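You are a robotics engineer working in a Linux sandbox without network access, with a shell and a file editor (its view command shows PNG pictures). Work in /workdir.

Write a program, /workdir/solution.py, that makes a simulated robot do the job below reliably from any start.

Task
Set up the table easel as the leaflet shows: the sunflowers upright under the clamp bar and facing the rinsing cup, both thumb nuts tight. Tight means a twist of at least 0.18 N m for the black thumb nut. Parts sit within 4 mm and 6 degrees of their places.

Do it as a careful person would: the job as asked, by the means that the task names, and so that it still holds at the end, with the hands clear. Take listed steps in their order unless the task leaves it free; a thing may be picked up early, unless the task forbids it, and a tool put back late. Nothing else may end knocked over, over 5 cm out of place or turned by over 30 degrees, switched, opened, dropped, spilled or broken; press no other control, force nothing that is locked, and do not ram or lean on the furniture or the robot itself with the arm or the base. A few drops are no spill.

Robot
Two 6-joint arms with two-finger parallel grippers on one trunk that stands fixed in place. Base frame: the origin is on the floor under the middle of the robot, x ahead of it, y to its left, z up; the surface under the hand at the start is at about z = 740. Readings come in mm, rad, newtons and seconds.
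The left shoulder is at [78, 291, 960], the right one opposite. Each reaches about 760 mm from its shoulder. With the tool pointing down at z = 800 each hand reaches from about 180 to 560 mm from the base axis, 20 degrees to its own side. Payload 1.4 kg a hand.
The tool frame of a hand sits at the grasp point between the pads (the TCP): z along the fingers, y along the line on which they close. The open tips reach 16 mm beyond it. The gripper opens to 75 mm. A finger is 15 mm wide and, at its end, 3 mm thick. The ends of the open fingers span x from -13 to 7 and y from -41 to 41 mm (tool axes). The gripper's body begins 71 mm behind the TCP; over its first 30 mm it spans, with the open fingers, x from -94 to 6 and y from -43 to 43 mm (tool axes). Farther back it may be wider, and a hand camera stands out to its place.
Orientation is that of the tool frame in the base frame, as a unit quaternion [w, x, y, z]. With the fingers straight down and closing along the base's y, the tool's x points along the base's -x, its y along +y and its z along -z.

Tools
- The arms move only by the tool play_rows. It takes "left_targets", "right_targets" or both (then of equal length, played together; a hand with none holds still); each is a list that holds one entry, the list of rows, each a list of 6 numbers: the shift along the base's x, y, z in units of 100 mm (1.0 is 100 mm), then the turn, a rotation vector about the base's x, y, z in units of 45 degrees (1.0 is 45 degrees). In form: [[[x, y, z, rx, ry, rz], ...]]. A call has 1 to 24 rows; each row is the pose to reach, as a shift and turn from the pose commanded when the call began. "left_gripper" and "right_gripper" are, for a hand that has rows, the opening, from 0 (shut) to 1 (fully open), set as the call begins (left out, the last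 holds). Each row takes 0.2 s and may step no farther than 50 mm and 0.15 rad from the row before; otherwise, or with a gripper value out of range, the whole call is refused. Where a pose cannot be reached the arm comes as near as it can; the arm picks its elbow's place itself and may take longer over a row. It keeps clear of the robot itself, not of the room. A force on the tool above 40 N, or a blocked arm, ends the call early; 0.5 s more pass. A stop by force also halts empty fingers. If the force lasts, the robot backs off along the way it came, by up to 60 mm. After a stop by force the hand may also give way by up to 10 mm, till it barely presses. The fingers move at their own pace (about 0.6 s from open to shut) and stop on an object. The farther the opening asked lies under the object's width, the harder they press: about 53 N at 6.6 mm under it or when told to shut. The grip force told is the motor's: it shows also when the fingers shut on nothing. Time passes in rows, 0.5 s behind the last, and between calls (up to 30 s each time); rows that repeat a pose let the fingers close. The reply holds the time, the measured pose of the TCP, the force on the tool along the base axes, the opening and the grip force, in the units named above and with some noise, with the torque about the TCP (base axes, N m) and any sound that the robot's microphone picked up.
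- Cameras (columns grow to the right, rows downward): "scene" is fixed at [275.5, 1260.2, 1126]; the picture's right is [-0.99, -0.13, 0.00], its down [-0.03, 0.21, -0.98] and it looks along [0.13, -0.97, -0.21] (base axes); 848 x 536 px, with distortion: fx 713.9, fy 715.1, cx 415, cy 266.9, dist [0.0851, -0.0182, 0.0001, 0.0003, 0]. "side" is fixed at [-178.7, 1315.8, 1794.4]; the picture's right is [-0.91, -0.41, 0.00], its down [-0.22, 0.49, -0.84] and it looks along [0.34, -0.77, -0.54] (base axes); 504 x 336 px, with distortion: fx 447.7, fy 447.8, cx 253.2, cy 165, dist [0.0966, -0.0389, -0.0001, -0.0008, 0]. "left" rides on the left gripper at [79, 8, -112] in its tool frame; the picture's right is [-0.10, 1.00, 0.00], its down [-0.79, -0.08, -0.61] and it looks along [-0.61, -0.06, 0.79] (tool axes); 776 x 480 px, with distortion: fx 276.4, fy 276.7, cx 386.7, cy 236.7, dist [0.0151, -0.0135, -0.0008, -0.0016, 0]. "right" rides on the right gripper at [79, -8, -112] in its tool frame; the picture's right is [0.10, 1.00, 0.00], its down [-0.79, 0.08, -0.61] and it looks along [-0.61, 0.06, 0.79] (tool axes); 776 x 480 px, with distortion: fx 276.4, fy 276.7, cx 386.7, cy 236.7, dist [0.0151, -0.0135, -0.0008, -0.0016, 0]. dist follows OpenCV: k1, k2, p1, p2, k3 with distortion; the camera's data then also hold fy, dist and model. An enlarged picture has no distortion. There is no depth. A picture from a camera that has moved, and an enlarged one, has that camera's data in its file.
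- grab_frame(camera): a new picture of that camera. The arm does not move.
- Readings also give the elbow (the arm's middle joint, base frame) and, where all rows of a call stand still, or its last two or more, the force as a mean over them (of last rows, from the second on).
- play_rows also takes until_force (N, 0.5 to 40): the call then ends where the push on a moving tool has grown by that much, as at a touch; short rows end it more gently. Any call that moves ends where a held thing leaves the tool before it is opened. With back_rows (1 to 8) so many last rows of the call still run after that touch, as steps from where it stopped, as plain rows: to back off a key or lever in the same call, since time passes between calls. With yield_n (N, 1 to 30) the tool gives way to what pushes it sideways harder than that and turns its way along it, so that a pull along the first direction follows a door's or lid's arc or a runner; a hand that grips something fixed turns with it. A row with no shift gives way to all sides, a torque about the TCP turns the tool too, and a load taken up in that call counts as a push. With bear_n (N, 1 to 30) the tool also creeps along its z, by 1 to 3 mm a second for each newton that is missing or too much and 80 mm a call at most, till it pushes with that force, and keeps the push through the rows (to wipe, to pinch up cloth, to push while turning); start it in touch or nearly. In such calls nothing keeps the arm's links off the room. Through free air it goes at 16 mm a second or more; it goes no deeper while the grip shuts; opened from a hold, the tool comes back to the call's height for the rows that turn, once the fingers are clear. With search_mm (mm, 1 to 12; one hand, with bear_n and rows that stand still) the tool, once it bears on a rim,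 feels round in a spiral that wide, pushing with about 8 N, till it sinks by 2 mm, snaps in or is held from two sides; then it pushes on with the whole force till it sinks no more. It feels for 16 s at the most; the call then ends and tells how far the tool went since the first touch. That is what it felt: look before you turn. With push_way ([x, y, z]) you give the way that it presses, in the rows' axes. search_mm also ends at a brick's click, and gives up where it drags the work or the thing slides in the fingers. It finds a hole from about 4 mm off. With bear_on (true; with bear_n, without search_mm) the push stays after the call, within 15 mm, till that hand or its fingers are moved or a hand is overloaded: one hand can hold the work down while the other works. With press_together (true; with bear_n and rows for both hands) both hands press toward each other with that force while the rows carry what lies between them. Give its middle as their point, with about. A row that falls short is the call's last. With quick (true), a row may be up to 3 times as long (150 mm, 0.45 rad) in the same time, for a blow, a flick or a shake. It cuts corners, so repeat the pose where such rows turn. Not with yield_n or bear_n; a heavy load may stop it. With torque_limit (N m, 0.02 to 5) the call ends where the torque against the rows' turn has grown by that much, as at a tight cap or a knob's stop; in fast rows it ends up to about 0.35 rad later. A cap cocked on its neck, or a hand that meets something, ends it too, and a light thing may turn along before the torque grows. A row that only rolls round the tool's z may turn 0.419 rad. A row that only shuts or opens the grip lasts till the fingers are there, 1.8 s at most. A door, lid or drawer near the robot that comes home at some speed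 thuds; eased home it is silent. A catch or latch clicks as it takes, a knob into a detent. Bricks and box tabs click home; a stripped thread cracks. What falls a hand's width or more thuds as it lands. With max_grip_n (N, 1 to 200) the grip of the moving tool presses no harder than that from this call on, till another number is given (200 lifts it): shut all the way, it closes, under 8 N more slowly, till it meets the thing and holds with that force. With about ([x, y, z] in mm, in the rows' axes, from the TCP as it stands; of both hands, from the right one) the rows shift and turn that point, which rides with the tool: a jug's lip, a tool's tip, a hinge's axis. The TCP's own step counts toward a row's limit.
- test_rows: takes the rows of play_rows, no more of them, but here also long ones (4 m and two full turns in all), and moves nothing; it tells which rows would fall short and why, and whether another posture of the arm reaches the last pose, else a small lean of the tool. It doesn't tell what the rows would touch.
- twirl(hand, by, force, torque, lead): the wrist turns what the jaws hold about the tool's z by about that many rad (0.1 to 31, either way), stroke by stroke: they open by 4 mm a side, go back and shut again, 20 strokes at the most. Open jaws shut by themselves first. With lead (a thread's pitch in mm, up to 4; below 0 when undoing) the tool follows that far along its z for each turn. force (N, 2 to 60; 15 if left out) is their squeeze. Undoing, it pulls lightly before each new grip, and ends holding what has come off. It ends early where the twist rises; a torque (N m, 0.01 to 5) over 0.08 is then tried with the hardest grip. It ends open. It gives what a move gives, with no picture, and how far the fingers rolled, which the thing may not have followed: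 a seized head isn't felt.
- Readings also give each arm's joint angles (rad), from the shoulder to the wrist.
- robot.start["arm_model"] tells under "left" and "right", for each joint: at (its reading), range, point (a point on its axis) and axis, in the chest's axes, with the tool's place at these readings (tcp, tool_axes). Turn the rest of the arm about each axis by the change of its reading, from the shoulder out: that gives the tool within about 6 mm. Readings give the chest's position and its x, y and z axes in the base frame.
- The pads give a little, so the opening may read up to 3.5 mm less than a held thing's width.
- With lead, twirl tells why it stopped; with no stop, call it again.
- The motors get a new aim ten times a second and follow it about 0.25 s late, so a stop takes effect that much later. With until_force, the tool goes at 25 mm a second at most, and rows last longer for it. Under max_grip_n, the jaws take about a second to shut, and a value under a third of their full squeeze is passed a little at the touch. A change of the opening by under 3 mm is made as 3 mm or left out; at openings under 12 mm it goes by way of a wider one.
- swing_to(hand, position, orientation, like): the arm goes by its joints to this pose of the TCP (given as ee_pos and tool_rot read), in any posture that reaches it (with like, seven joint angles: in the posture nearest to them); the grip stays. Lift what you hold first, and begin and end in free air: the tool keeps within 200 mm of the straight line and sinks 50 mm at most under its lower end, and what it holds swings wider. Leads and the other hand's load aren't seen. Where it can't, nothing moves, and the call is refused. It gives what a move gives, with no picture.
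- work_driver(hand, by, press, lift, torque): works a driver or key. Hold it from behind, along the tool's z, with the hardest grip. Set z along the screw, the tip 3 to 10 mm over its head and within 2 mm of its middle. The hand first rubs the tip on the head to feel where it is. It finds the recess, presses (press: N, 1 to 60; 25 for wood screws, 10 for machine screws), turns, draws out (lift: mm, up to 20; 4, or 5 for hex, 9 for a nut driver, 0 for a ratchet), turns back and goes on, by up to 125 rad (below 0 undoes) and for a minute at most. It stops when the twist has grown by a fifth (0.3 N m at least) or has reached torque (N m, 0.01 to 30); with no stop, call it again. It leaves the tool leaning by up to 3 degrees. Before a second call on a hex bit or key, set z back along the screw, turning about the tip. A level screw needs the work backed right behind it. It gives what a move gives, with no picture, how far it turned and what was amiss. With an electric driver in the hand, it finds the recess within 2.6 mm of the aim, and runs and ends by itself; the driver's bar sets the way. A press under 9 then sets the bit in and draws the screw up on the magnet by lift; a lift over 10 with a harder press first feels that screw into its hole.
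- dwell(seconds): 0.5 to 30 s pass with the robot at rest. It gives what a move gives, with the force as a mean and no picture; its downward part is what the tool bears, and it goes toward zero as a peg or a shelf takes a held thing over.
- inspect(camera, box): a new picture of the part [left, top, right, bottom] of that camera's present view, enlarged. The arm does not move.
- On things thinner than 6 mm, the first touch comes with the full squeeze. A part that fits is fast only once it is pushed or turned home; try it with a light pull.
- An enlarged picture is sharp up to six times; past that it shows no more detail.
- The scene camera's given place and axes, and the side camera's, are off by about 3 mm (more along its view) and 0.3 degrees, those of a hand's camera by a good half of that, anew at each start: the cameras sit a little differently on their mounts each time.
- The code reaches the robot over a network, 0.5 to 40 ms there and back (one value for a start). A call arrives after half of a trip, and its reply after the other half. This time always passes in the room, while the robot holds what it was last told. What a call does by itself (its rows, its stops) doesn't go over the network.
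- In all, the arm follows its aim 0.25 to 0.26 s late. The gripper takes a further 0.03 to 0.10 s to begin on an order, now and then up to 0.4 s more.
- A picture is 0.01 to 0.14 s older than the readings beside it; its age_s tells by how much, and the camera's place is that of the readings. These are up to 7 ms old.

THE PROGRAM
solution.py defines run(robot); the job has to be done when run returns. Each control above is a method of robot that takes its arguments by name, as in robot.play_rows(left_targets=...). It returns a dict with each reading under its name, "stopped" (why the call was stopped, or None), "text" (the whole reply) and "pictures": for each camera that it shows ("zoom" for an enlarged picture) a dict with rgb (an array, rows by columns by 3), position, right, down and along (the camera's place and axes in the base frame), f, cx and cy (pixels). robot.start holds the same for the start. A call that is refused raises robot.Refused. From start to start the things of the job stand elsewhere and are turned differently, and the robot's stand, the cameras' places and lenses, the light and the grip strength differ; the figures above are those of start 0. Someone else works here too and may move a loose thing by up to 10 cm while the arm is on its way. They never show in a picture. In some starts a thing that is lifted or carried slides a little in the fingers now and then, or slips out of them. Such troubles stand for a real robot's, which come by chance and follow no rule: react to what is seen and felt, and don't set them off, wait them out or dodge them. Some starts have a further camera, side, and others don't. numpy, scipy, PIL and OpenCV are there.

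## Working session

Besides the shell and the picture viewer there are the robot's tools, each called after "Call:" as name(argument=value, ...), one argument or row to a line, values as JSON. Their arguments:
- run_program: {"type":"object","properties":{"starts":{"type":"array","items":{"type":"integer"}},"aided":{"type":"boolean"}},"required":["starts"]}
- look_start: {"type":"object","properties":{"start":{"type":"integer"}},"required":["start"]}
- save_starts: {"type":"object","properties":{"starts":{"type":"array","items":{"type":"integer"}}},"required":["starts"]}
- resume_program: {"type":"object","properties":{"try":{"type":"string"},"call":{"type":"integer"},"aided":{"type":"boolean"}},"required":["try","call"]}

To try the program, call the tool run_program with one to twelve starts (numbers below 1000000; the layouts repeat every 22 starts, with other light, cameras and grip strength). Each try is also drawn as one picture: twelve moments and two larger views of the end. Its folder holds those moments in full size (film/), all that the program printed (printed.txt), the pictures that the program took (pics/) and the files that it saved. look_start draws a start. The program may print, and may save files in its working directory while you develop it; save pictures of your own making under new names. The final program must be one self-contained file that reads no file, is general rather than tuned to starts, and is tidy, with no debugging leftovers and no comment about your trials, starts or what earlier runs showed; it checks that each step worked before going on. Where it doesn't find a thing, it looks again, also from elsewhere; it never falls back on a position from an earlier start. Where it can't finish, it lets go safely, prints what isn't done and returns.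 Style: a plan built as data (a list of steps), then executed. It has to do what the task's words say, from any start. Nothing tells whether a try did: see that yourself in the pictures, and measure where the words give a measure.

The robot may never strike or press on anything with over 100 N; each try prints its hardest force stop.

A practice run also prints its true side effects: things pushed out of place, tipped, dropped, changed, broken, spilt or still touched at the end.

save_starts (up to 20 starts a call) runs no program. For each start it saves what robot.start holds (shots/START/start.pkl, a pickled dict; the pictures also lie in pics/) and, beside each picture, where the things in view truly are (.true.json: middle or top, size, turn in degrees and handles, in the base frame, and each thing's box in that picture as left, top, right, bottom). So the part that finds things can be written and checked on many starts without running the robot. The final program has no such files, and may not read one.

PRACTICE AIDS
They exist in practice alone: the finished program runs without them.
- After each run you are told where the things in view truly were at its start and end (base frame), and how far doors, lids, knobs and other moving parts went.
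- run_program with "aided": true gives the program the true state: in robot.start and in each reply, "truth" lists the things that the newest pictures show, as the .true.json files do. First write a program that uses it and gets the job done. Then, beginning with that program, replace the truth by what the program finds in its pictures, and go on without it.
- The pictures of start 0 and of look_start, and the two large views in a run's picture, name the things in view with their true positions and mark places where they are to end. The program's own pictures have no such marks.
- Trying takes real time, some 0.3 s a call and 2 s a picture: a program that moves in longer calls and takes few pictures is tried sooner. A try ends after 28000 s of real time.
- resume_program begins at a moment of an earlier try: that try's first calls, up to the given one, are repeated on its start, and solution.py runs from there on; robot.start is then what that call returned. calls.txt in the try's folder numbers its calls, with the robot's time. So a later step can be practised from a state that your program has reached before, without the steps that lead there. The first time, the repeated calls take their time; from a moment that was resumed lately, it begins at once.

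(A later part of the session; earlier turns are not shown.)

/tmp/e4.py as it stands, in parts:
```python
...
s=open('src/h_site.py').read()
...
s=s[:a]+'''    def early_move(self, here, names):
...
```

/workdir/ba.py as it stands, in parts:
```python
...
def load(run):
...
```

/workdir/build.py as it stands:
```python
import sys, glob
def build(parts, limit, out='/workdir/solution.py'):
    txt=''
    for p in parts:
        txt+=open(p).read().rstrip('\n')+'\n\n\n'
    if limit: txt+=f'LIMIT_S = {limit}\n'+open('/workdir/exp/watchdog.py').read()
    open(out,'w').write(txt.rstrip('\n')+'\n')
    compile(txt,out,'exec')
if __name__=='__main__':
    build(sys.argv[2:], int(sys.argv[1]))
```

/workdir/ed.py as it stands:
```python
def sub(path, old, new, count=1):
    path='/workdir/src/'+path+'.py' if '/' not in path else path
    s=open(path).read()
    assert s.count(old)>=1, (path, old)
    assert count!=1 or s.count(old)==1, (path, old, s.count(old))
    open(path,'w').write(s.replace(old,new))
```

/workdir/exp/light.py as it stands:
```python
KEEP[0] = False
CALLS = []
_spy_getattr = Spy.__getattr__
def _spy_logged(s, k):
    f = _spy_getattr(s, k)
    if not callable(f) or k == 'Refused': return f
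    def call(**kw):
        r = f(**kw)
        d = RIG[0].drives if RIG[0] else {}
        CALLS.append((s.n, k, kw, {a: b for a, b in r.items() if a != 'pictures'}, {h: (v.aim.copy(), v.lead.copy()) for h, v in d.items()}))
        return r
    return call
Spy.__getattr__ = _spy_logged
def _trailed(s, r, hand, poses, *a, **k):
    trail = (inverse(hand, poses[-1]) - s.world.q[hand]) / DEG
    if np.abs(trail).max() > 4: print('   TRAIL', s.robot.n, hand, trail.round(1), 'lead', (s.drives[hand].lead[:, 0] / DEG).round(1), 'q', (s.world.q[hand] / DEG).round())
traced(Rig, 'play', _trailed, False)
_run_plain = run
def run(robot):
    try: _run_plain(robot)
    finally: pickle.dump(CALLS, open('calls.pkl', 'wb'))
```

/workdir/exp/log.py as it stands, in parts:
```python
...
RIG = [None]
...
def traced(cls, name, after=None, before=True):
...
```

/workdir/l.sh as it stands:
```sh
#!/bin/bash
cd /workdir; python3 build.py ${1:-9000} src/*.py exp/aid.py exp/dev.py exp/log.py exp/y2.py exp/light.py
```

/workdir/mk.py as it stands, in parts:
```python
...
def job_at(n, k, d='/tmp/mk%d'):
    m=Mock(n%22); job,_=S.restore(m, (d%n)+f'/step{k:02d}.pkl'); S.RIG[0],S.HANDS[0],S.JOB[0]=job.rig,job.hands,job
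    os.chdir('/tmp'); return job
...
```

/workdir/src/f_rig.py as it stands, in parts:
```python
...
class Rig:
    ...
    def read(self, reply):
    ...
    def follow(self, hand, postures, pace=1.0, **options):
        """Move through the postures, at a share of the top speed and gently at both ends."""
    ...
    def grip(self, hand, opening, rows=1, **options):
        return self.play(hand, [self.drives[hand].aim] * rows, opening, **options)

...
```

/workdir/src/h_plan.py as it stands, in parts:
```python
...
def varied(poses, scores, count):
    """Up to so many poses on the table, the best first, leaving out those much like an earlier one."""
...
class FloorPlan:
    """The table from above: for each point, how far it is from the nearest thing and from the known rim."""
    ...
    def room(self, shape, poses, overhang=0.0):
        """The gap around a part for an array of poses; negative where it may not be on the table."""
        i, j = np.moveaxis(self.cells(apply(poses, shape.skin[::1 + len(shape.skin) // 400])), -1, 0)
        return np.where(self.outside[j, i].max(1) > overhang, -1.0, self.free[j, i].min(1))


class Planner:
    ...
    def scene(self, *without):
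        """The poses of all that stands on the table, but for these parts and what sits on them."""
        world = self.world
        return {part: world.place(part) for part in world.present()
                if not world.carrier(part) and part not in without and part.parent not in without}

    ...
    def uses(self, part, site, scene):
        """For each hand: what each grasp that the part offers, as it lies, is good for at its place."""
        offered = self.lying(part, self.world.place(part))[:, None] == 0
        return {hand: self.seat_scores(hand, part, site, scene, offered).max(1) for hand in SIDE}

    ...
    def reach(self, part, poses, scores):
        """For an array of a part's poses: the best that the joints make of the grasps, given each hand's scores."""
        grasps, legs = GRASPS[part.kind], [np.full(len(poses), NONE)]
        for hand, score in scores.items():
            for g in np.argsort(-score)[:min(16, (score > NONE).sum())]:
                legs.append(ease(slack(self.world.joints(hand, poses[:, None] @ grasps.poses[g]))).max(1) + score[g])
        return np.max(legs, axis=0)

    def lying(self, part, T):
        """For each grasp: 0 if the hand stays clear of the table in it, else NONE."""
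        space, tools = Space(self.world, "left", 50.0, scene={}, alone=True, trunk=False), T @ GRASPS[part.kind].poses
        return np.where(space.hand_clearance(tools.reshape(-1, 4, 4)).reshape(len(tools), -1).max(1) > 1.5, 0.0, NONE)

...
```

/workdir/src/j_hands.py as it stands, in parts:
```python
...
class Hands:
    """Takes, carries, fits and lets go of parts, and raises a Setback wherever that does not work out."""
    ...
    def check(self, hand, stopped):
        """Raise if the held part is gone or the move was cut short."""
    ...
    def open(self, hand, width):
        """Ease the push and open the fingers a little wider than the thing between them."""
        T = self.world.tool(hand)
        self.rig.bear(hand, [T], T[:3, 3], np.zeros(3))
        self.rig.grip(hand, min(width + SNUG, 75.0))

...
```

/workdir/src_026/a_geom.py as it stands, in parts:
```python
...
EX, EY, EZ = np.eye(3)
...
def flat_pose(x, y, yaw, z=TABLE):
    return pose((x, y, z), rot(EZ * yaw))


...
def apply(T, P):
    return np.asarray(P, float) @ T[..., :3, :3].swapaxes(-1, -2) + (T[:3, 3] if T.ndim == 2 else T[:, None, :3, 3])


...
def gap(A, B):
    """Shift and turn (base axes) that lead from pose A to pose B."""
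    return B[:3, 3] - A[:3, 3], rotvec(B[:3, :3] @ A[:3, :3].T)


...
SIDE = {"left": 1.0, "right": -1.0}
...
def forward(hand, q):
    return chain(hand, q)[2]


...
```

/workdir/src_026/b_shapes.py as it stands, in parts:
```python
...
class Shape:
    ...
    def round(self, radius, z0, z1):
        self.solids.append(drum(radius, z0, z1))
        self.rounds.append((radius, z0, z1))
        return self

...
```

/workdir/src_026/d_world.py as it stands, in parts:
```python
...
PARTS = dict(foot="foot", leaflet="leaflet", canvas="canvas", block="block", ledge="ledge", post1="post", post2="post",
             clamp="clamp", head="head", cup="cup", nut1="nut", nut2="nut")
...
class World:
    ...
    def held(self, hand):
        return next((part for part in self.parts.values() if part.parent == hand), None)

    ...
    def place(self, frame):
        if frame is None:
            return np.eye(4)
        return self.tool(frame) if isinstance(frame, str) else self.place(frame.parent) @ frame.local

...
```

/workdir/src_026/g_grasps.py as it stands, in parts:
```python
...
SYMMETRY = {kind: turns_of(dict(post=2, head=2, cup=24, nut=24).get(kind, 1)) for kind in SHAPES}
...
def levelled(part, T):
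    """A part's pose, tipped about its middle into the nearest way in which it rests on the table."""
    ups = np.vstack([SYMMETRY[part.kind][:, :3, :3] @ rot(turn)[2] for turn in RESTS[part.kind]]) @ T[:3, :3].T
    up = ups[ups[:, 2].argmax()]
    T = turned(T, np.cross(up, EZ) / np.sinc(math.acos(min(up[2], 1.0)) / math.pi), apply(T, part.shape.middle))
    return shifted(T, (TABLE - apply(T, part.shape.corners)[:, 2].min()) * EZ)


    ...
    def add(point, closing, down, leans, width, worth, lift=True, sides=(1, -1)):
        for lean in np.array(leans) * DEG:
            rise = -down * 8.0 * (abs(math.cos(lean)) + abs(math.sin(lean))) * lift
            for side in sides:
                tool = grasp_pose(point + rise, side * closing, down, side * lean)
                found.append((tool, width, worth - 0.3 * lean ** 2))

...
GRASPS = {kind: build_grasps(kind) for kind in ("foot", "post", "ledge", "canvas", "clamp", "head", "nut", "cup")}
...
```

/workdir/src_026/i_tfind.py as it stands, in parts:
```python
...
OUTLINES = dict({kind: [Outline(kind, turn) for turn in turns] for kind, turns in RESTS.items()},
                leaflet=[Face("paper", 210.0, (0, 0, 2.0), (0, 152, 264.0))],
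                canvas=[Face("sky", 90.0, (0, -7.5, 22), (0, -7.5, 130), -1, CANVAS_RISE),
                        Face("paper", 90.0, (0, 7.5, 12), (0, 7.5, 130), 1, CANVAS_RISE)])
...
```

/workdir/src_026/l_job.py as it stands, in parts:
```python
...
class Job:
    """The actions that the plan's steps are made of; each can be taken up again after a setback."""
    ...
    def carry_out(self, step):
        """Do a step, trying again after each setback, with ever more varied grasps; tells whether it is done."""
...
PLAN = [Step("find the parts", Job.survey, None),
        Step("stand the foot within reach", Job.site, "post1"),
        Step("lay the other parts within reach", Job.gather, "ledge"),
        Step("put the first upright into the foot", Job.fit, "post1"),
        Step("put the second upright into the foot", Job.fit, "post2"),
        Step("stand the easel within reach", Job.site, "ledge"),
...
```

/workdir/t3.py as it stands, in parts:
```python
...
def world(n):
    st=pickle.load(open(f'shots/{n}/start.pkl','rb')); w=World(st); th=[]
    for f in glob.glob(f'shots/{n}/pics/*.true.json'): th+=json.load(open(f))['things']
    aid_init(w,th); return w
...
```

View /workdir/v.png

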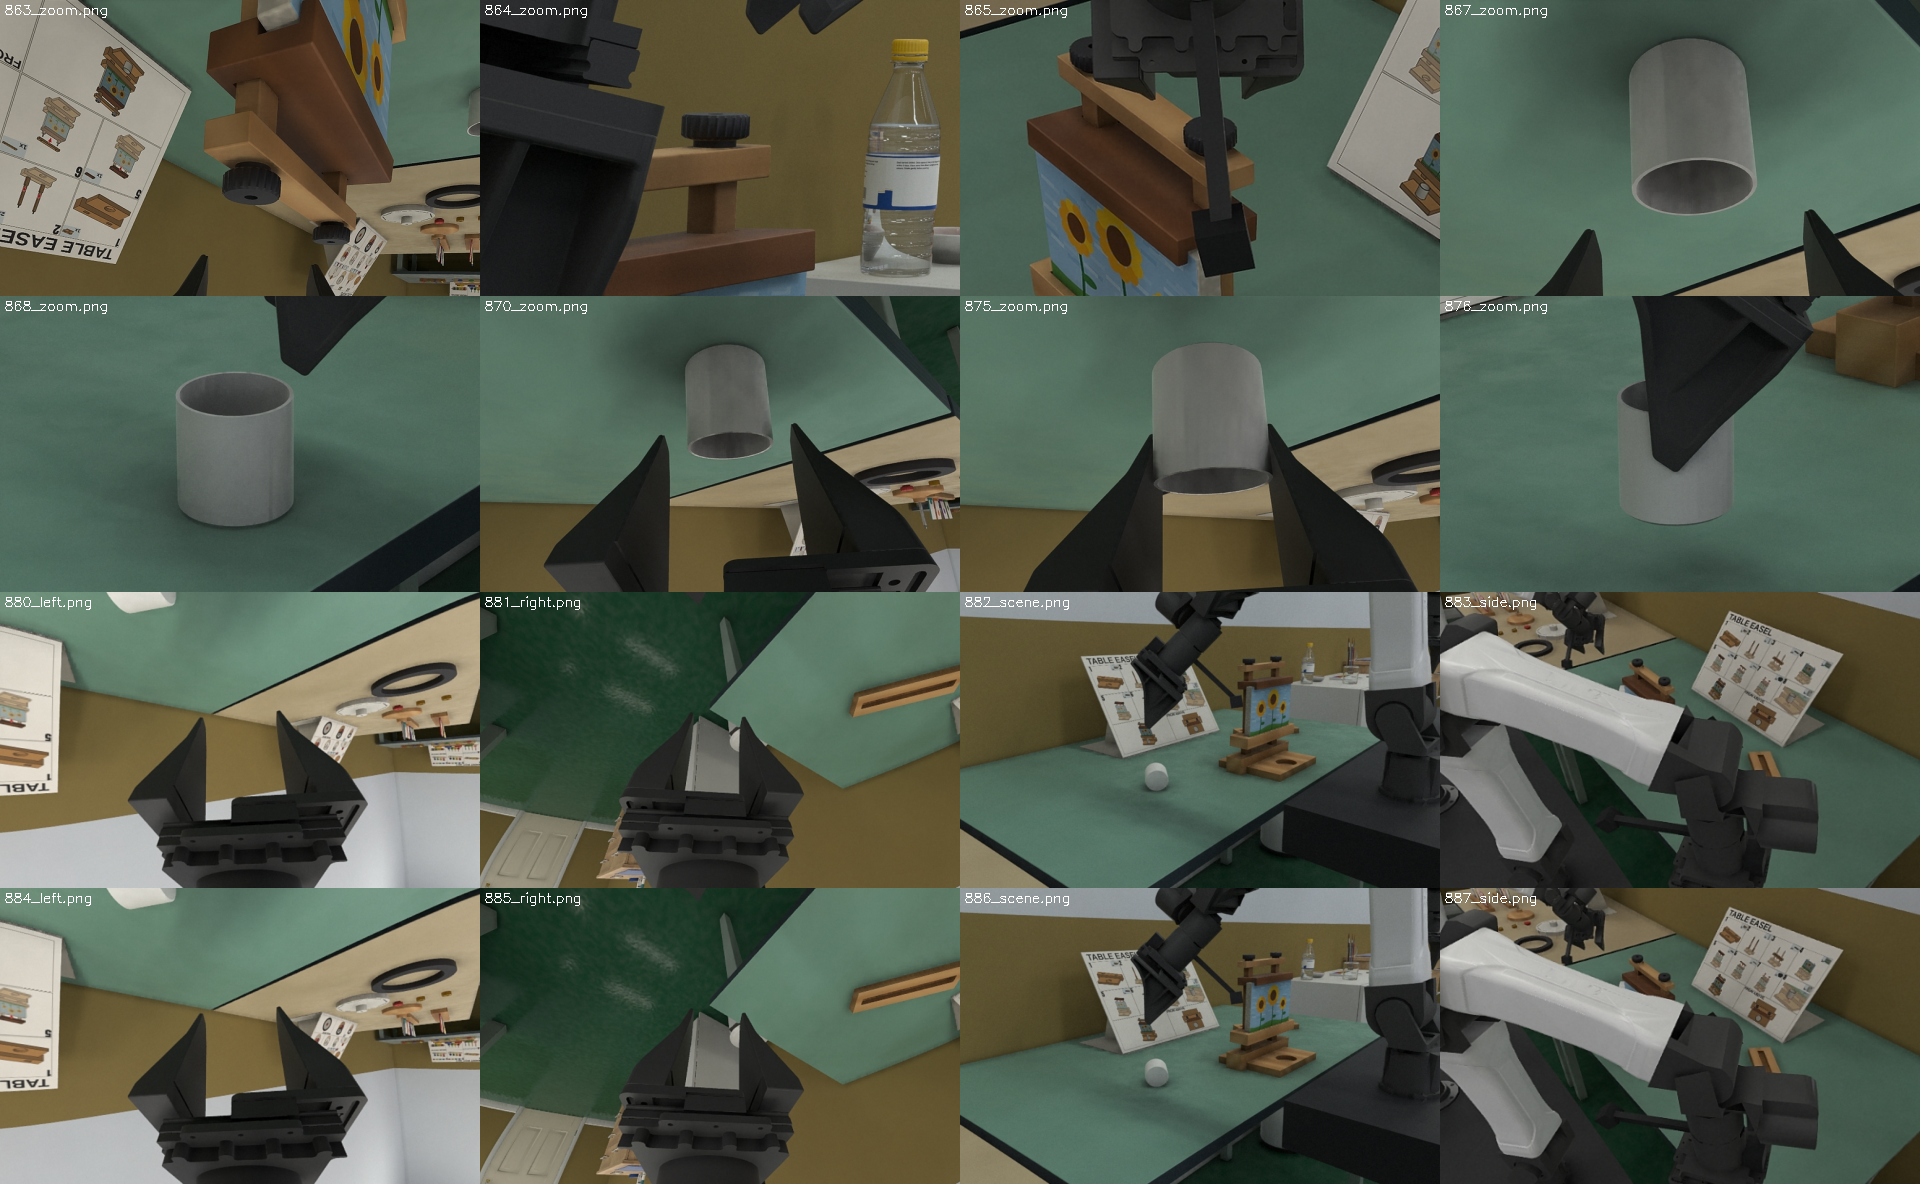

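```bash
cd /workdir; export PYTHONPATH=/workdir; python3 - <<'E'
from ed import sub
sub('g_grasps', '''        add(32.0 * EZ, EY, -EZ, (-61, -58, -55, 46, 52, 58, 64), 48, -0.2, sides=(1,))
''', '''        add(32.0 * EZ, EY, -EZ, (-61, -58, -55, 46, 52, 58, 64), 48, -0.2, sides=(1,))
        add(25.0 * EZ, EY, -EZ, (-130, -110, -90, -72, 76, 90, 110, 130), 48, 0.0, lift=False, sides=(1,))
''')
sub('h_plan', '''def tilts(part):''', '''def rests(part, T):
    """How a part that lies as T may be put down: the same way, or upright if it has fallen over."""
    return [T] + [flat_pose(0, 0, 0)] * int(part.kind != "post" and T[2, 2] < 0.7)


def tilts(part):''')
sub('h_plan', '''        """For each hand: what each grasp that the part offers, as it lies, is good for at its place."""
        offered = self.lying(part, self.world.place(part))[:, None] == 0
''', '''        """For each hand: what each grasp that the part offers on the table is good for at its place."""
        offered = np.any([self.lying(part, rest) == 0 for rest in rests(part, self.world.place(part))], axis=0)[:, None]
''')
sub('h_plan', '''        turns = range(0, 360, 20) if len(SYMMETRY[part.kind]) < 24 else (0,)
        rest = levelled(part, rest)
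''', '''        rest = levelled(part, rest)
        turns = (0,) if part.kind in ("nut", "cup") and rest[2, 2] > 0.7 else range(0, 360, 20)
''')
sub('h_plan', '''        worth, lying = GRASPS[part.kind].worth, self.lying(part, T)
        picks = {hand: self.picks(hand, part, T, scene) + worth for hand in SIDE}
        spots, guess = self.spots(part, T, scene, *[later] if later else [])
        uses_there = {hand: use + lying for hand, use in uses.items()}
        guess += self.reach(part, spots, picks) + self.reach(part, spots, uses_there)
        for spot in varied(spots, guess, 25):
''', '''        worth, options = GRASPS[part.kind].worth, []
        picks = {hand: self.picks(hand, part, T, scene) + worth for hand in SIDE}
        for rest in rests(part, T):
            (spots, guess), lying = self.spots(part, rest, scene, *[later] if later else []), self.lying(part, rest)
            for scores in (picks, uses):
                guess += self.reach(part, spots, {hand: score + lying for hand, score in scores.items()})
            options.append((spots, guess))
        for spot in varied(*map(np.concatenate, zip(*options)), 25):
''')
E
cat > exp/drop.py <<'E'
DROP = dict(todo=None)
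_go = Hands.go
def _truth(name):
    kind = dict(post='upright', ledge='ledge', clamp='clamp', head='head bar', nut='thumb nut', cup='cup', canvas='canvas')[PARTS[name]]
    return [(t['centre'], t.get('size'), t.get('turn')) for t in RIG[0].robot.truth if kind in t['name']]
def _go_and_drop(self, hand, way, opening=None):
    part = self.world.held(hand)
    if DROP['todo'] is None:
        DROP['rng'] = rng = np.random.default_rng(int(time.time() * 1000) % 2 ** 31)
        DROP['todo'] = set(open('/workdir/drop.txt').read().split())
        DROP['todo'] = {n.rstrip('?') for n in DROP['todo'] if n[-1] != '?' or rng.random() < 0.5}
    if way is None or not part or part.name not in DROP['todo'] or len(way) < 2: return _go(self, hand, way, opening)
    DROP['todo'].discard(part.name)
    a, b = self.world.q[hand], way[1]
    d, r = gap(forward(hand, a), forward(hand, b)); rows = max(np.linalg.norm(d) / 29, np.linalg.norm(r) / 0.087, 1)
    f = min(DROP['rng'].uniform(1.0, 3.0) / rows, 0.8)
    self.rig.follow(hand, [a + f * (b - a)], 0.7)
    T = self.world.place(part)
    print(f'   DROP {part.name} at {apply(T, part.shape.middle).round()} up {T[:3, 2]}')
    self.rig.follow(hand, [a + min(f + 2.5 / rows, 1.0) * (b - a)], 0.7, opening=min(self.grips[hand].width + 12, 75.0))
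    self.rig.grip(hand, 0.0, 3)
    self.check(hand, None)
Hands.go = _go_and_drop
def _located(s, r, parts):
    for p in parts:
        if p.dropped and p.sure:
            T = s.world.place(p); print(f'   FOUND {p.name} {apply(T, p.shape.middle).round()} x {T[:3, 0]} up {T[:3, 2]} TRUTH {_truth(p.name)}')
traced(Job, 'locate', _located, False)
E
cat > d.sh <<'E'
#!/bin/bash
cd /workdir; python3 build.py ${1:-11000} src/*.py exp/aid.py exp/dev.py exp/log.py exp/y2.py exp/light.py exp/drop.py
E
chmod +x d.sh; cat t21.py; python3 -c "
import json,glob
print(json.load(open(glob.glob('/workdir/shots/0/pics/*.true.json')[0]))['things'][:2])"
```

```text
from mk import *
import cv2
def draw(w,extra=(),title='',mark=None):
    s=0.55; im=np.full((int(800*s),int(1400*s),3),255,np.uint8)
    px=lambda P: np.column_stack([(700-P[:,1])*s,(900-P[:,0])*s]).astype(np.int32)
    for p,T in [(p,w.place(p)) for p in w.present()]+list(extra):
        for so in p.shape.solids: cv2.polylines(im,[cv2.convexHull(px(apply(T,so.corners)))],True,(0,0,255) if p is mark else (0,0,0),1)
        cv2.putText(im,p.name,tuple(int(v) for v in px(apply(T,p.shape.middle)[None])[0]),0,0.35,(255,0,0),1)
    for h in SIDE: cv2.circle(im,tuple(int(v) for v in px(arm_base(h)[None]+(50,0,0))[0]),6,(0,150,0),-1)
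    cv2.putText(im,title,(5,15),0,0.5,(0,0,0),1); return im
def diag(job,name):
    w=job.world; pl=job.planner; p=w.parts[name]; T=w.place(p); G=GRASPS[p.kind]; sc=pl.scene(p); out=f'{name} at {apply(T,p.shape.middle).round()} {yaw_of(T)/DEG:.0f} foot {w.place(job.foot)[:2,3].round()} {yaw_of(w.place(job.foot))/DEG:.0f}'
    for h in SIDE:
        s0=slack(w.joints(h,T@G.poses)); free=pl.holds(h,p,T,{}); full=pl.holds(h,p,T,sc); use=pl.seat_scores(h,p,w.place(job.foot),sc,True)
        out+=f'\n   {h}: reach {(s0>0.025).any(1).sum()} (best {s0.max():.2f}) alone {(free>NONE).any(1).sum()} in scene {(full>NONE).any(1).sum()} seat {(use>NONE).any(1).sum()}'
    print(out)
if __name__=='__main__':
    ims=[]
    for n,k,name in ((0,8,'nut1'),(1,4,'ledge'),(9,10,'cup'),(12,5,'canvas'),(15,4,'ledge'),(19,7,'head'),(20,4,'ledge')):
        job=job_at(n,k); print(n,end=' '); diag(job,name); ims.append(draw(job.world,title=str(n),mark=job.world.parts[name]))
    ims.append(ims[0]*0+255); cv2.imwrite('/workdir/v.png',np.vstack([np.hstack(ims[k:k+2]) for k in range(0,8,2)]))
[{'name': 'easel foot', 'centre': [542.0, -96.0, 760.0], 'size': [220.0, 170.0, 40.0], 'yaw': -98.0, 'tilt': 0, 'foot_top_z': [740.0, 780.0], 'box': [204, 152, 261, 189]}, {'name': 'easel upright', 'centre': [417.0, 58.0, 747.0], 'size': [26.0, 14.0, 259.0], 'yaw': -92.0, 'tilt': 90, 'foot_top_z': [740.0, 754.0], 'box': [216, 189, 277, 211]}]
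```

```bash
cd /workdir; sed -i "s/(t\['centre'\], t.get('size'), t.get('turn'))/(t['centre'], t.get('yaw'), t.get('tilt'))/" exp/drop.py; ./l.sh 11000; ls -d /tmp/mk* | tr '\n' ' '; cat > t42.py <<'E'
from t21 import *
out=sys.stdout; name,k,o=sys.argv[1],int(sys.argv[2]),int(sys.argv[3])
for n in map(int,sys.argv[4:]):
    job=job_at(n,k); w=job.world; p=w.parts[name]; rng=np.random.default_rng(n)
    m=apply(p.local,p.shape.middle); plan=FloorPlan(job.planner.scene(p),job.planner.rim)
    for _ in range(200):
        T=flat_pose(*(m[:2]+rng.normal(0,40,2)),rng.uniform(0,7))@OUTLINES[p.kind][o].rest
        if plan.room(p.shape,T[None],0)[0]>5: break
    p.local=T; p.dropped=True
    step=next(s for s in PLAN if s.part==name and s.action in (Job.fit,Job.screw))
    sys.stdout=open(f'/tmp/t42_{n}_{name}.log','w',buffering=1); t=time.time()
    S.ATTEMPTS=2; ok=job.carry_out(step); sys.stdout=out
    L=open(f'/tmp/t42_{n}_{name}.log').read().split('\n')
    print(n,name,apply(T,p.shape.middle).round(),T[:3,2].round(1),ok,round(time.time()-t),[l[l.index(']')+2:][:64] for l in L if '] grasp' in l or '] haul' in l or '] put_down' in l][:5],[l[-50:] for l in L if l.startswith(step.text) or 'BUG' in l][:1],flush=True)
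E
export OMP_NUM_THREADS=1 OPENBLAS_NUM_THREADS=1; timeout 560 python3 t42.py cup 11 1 $(seq 0 21)
```

```text
/tmp/mk0 /tmp/mk1 /tmp/mk10 /tmp/mk11 /tmp/mk12 /tmp/mk13 /tmp/mk14 /tmp/mk15 /tmp/mk16 /tmp/mk17 /tmp/mk18 /tmp/mk19 /tmp/mk2 /tmp/mk20 /tmp/mk21 /tmp/mk22 /tmp/mk23 /tmp/mk24 /tmp/mk25 /tmp/mk26 /tmp/mk27 /tmp/mk28 /tmp/mk29 /tmp/mk3 /tmp/mk30 /tmp/mk31 /tmp/mk32 /tmp/mk33 /tmp/mk34 /tmp/mk35 /tmp/mk36 /tmp/mk37 /tmp/mk38 /tmp/mk39 /tmp/mk4 /tmp/mk40 /tmp/mk41 /tmp/mk42 /tmp/mk43 /tmp/mk44 /tmp/mk45 /tmp/mk46 /tmp/mk47 /tmp/mk48 /tmp/mk49 /tmp/mk5 /tmp/mk50 /tmp/mk51 /tmp/mk52 /tmp/mk53 /tmp/mk54 /tmp/mk55 /tmp/mk56 /tmp/mk57 /tmp/mk58 /tmp/mk59 /tmp/mk6 /tmp/mk60 /tmp/mk61 /tmp/mk62 /tmp/mk63 /tmp/mk64 /tmp/mk65 /tmp/mk7 /tmp/mk8 /tmp/mk9 0 cup [428. 237. 764.] [-0.3  1.   0. ] True 2 ['grasp cup <left pad [-0.  0. 35.] z [ 0.   0.7 -0.7] tilt 0 s -0'] []
1 cup [612. 233. 764.] [-0.8  0.5  0. ] True 3 ['grasp cup <left pad [ 0.  0. 35.] z [ 0.   0.6 -0.8] tilt 0 s -0'] []
2 cup [372. 360. 764.] [0.6 0.8 0. ] True 2 ['grasp cup <left pad [ 0.  0. 43.] z [ 0.2  0.8 -0.5] tilt 0 s -0'] []
3 cup [609. 206. 764.] [0.6 0.8 0. ] True 3 ['grasp cup <left pad [ 0. -0. 25.] z [0.2 0.9 0.3] tilt 0 s -1.2>', 'put_down left ([376.  20. 764.] 141)', 'grasp cup <right pad [ 0.  0. 35.] z [ 0.   0.6 -0.8] tilt 0 s -'] []
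4 cup [418. 237. 764.] [-0.5  0.9  0. ] True 4 ['grasp cup <left pad [ 0.  0. 35.] z [ 0.   0.8 -0.6] tilt 0 s -0', 'put_down left ([380. -46. 764.] 52)', 'grasp cup <right pad [ 0.  0. 35.] z [-0.2  0.7 -0.7] tilt 0 s -'] []
5 cup [534. 276. 764.] [ 0.4 -0.9  0. ] True 5 ['grasp cup <left pad [ 0.  0. 25.] z [-0.3  1.  -0. ] tilt 0 s -0', 'put_down left ([282.  77. 764.] -133)', 'grasp cup <right pad [ 0.  0. 43.] z [ 0.2  0.8 -0.5] tilt 0 s -'] []
6 cup [592. 245. 764.] [-0.5 -0.8  0. ] True 8 ['grasp cup <left pad [ 0.  0. 43.] z [ 0.   0.7 -0.7] tilt 0 s -1', 'put_down left ([ 312. -352.  764.] 28)', 'grasp cup <right pad [ 0.  0. 35.] z [-0.2  0.8 -0.6] tilt 0 s -'] []
7 cup [598. 365. 764.] [0.8 0.7 0. ] True 3 ['grasp cup <left pad [ 0. -0. 25.] z [0.2 0.9 0.3] tilt 0 s -1.5>', 'put_down left ([304. 325. 764.] 171)', 'grasp cup <right pad [ 0.  0. 35.] z [ 0.   0.6 -0.8] tilt 0 s -'] []
8 cup [566. 170. 764.] [-0.8 -0.6  0. ] True 2 ['grasp cup <left pad [ 0.  0. 35.] z [ 0.2  0.7 -0.7] tilt 0 s -0'] []
9 cup [713. 156. 764.] [ 0.9 -0.5  0. ] False 16 [] [' recess: found no way to take the cup to its place']
10 cup [263. 425. 764.] [0.5 0.9 0. ] True 1 ['grasp cup <left pad [ 0.  0. 43.] z [ 0.   0.9 -0.5] tilt 0 s -0'] []
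11 cup [541. 347. 764.] [ 0.9 -0.5  0. ] True 2 ['grasp cup <left pad [ 0.  0. 25.] z [-0.3  1.  -0. ] tilt 0 s -0', 'put_down left ([404. 161. 764.] -39)', 'grasp cup <left pad [ 0.  0. 35.] z [ 0.2  0.8 -0.6] tilt 0 s -0'] []
12 cup [675. 265. 764.] [-1.   0.2  0. ] True 3 ['grasp cup <left pad [ 0.  0. 35.] z [ 0.   0.8 -0.6] tilt 0 s -0', 'put_down left ([414.  54. 764.] 76)', 'grasp cup <right pad [ 0.  0. 35.] z [ 0.   0.8 -0.6] tilt 0 s -'] []
13 cup [612.  64. 764.] [-0.3  0.9  0. ] True 4 ['grasp cup <left pad [-0. -0. 35.] z [ 0.2  0.8 -0.6] tilt 0 s -0', 'put_down left ([382.  17. 764.] 60)', 'grasp cup <right pad [ 0.  0. 35.] z [ 0.   0.8 -0.6] tilt 0 s -'] []
14 cup [342. 309. 764.] [1.  0.2 0. ] True 1 ['grasp cup <left pad [ 0.  0. 43.] z [ 0.   0.9 -0.5] tilt 0 s -2'] []
15 cup [ 244. -143.  764.] [-0.4 -0.9  0. ] True 4 ['grasp cup <right pad [ 0.  0. 25.] z [ 0.  1. -0.] tilt 0 s -0.7', 'put_down right ([ 298. -445.  764.] -4)', 'grasp cup <right pad [ 0.  0. 35.] z [ 0.   0.7 -0.7] tilt 0 s -'] []
16 cup [392. 351. 764.] [-0.6  0.8  0. ] True 2 ['grasp cup <left pad [ 0.  0. 35.] z [ 0.   0.6 -0.8] tilt 0 s -0'] []
17 cup [686. 324. 764.] [ 0.7 -0.7  0. ] True 3 ['grasp cup <left pad [-0.  0. 25.] z [-0.2  0.7  0.6] tilt 0 s -1', 'put_down left ([315. -10. 764.] 144)', 'grasp cup <right pad [-0. -0. 35.] z [ 0.2  0.8 -0.6] tilt 0 s -'] []
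18 cup [421. 347. 764.] [ 0.7 -0.7  0. ] True 2 ['grasp cup <left pad [ 0.  0. 43.] z [-0.2  0.8 -0.5] tilt 0 s -1'] []
19 cup [621. 257. 764.] [1.  0.3 0. ] True 3 ['grasp cup <left pad [ 0. -0. 25.] z [0.2 0.9 0.3] tilt 0 s -1.4>', 'put_down left ([335.  -6. 764.] 168)', 'grasp cup <right pad [ 0.  0. 35.] z [ 0.   0.7 -0.7] tilt 0 s -'] []
20 cup [402. 308. 764.] [-0.5  0.9  0. ] True 4 ['grasp cup <left pad [ 0.  0. 35.] z [ 0.   0.7 -0.7] tilt 0 s -0', 'put_down left ([313. 321. 764.] 149)', 'grasp cup <right pad [ 0.  0. 35.] z [ 0.2  0.7 -0.7] tilt 0 s -'] []
21 cup [722. 279. 764.] [-0.6  0.8  0. ] True 2 ['grasp cup <left pad [ 0. -0. 43.] z [ 0.2  0.8 -0.6] tilt 0 s -2'] []
```

```bash
cd /workdir; export PYTHONPATH=/workdir; python3 - <<'E'
from ed import sub
sub('h_plan', '''            options.append((spots, guess))
''', '''            options.append((spots, guess + UPRIGHT_BONUS * (rest is not T)))
''')
sub('h_plan', '''FINGERTIPS =''', '''UPRIGHT_BONUS = 2.0
FINGERTIPS =''')
E
./l.sh 11000; export OMP_NUM_THREADS=1 OPENBLAS_NUM_THREADS=1; timeout 300 python3 t42.py cup 11 1 3 4 5 6 7 11 12 13 15 17 | cut -c1-250; echo "post1? post2? ledge? clamp? head? nut1? nut2? cup" > drop.txt; ./d.sh 11000; timeout 250 python3 mock.py 3 2>&1 | tail -3; grep -c DROP /tmp/mk3/log.txt
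```

```text
  File "/workdir/solution.py", line 12, in <module>
    import cv2
ModuleNotFoundError: No module named 'cv2'
0Traceback (most recent call last):
  File "/workdir/t42.py", line 1, in <module>
    from t21 import *
  File "/workdir/t21.py", line 1, in <module>
    from mk import *
  File "/workdir/mk.py", line 2, in <module>
    from mock import *
  File "/workdir/mock.py", line 2, in <module>
    import solution as S, numpy as np
  File "/workdir/solution.py", line 12, in <module>
    import cv2
ModuleNotFoundError: No module named 'cv2'
```

```bash
cd /workdir; echo $PYTHONPATH; grep -n UPRIGHT_BONUS src/*.py; ./l.sh 11000; export OMP_NUM_THREADS=1 OPENBLAS_NUM_THREADS=1; timeout 300 python3 t42.py cup 11 1 3 4 5 6 7 11 12 13 15 17 | cut -c1-250; ./d.sh 11000; timeout 250 python3 mock.py 3 2>&1 | tail -3; grep -c DROP /tmp/mk3/log.txt
```

```text
src/h_plan.py:10:UPRIGHT_BONUS = 2.0
src/h_plan.py:293:            options.append((spots, guess + UPRIGHT_BONUS * (rest is not T)))
3 cup [609. 206. 764.] [0.6 0.8 0. ] True 4 ['grasp cup <left pad [ 0. -0. 25.] z [0.2 0.9 0.3] tilt 0 s -1.2>', 'put_down left ([376.  20. 764.] 141)', 'grasp cup <right pad [ 0.  0. 35.] z [ 0.   0.6 -0.8] tilt 0 s -'] []
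4 cup [418. 237. 764.] [-0.5  0.9  0. ] True 3 ['grasp cup <left pad [ 0.  0. 35.] z [ 0.   0.6 -0.8] tilt 0 s -0', 'put_down left ([360. -60. 740.] 0)', 'grasp cup <right pad [ 0.  0. 35.] z [ 0.4 -0.4 -0.8] tilt 0 s -'] []
5 cup [534. 276. 764.] [ 0.4 -0.9  0. ] True 5 ['grasp cup <left pad [ 0.  0. 25.] z [-0.3  1.  -0. ] tilt 0 s -0', 'put_down left ([282.  77. 764.] -133)', 'grasp cup <right pad [ 0.  0. 43.] z [ 0.2  0.8 -0.5] tilt 0 s -'] []
6 cup [592. 245. 764.] [-0.5 -0.8  0. ] True 4 ['grasp cup <left pad [ 0.  0. 35.] z [ 0.   0.6 -0.8] tilt 0 s -0', 'put_down left ([300. -60. 740.] 0)', 'grasp cup <right pad [ 0.  0. 35.] z [ 0.2  0.8 -0.6] tilt 0 s -'] []
7 cup [598. 365. 764.] [0.8 0.7 0. ] True 3 ['grasp cup <left pad [ 0. -0. 25.] z [0.2 0.9 0.3] tilt 0 s -1.5>', 'put_down left ([304. 325. 764.] 171)', 'grasp cup <right pad [ 0.  0. 35.] z [ 0.   0.6 -0.8] tilt 0 s -'] []
11 cup [541. 347. 764.] [ 0.9 -0.5  0. ] True 2 ['grasp cup <left pad [ 0.  0. 25.] z [-0.3  1.  -0. ] tilt 0 s -0', 'put_down left ([404. 161. 764.] -39)', 'grasp cup <left pad [ 0.  0. 35.] z [ 0.2  0.8 -0.6] tilt 0 s -0'] []
12 cup [675. 265. 764.] [-1.   0.2  0. ] True 3 ['grasp cup <left pad [ 0.  0. 35.] z [ 0.   0.6 -0.8] tilt 0 s -0', 'put_down left ([360.  30. 740.] 0)', 'grasp cup <right pad [ 0.  0. 35.] z [ 0.4  0.4 -0.8] tilt 0 s -'] []
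13 cup [612.  64. 764.] [-0.3  0.9  0. ] True 3 ['grasp cup <left pad [ 0.  0. 35.] z [ 0.   0.6 -0.8] tilt 0 s -0', 'put_down left ([300. -30. 740.] 0)', 'grasp cup <right pad [ 0.  0. 35.] z [ 0.2  0.6 -0.8] tilt 0 s -'] []
15 cup [ 244. -143.  764.] [-0.4 -0.9  0. ] True 5 ['grasp cup <right pad [ 0.  0. 25.] z [ 0.  1. -0.] tilt 0 s -0.7', 'put_down right ([ 298. -445.  764.] -4)', 'grasp cup <right pad [ 0.  0. 35.] z [ 0.   0.7 -0.7] tilt 0 s -'] []
17 cup [686. 324. 764.] [ 0.7 -0.7  0. ] True 3 ['grasp cup <left pad [-0.  0. 25.] z [-0.2  0.7  0.6] tilt 0 s -1', 'put_down left ([315. -10. 764.] 144)', 'grasp cup <right pad [-0. -0. 35.] z [ 0.2  0.8 -0.6] tilt 0 s -'] []
done | 0 setbacks []
3 579 2756 38
5
```

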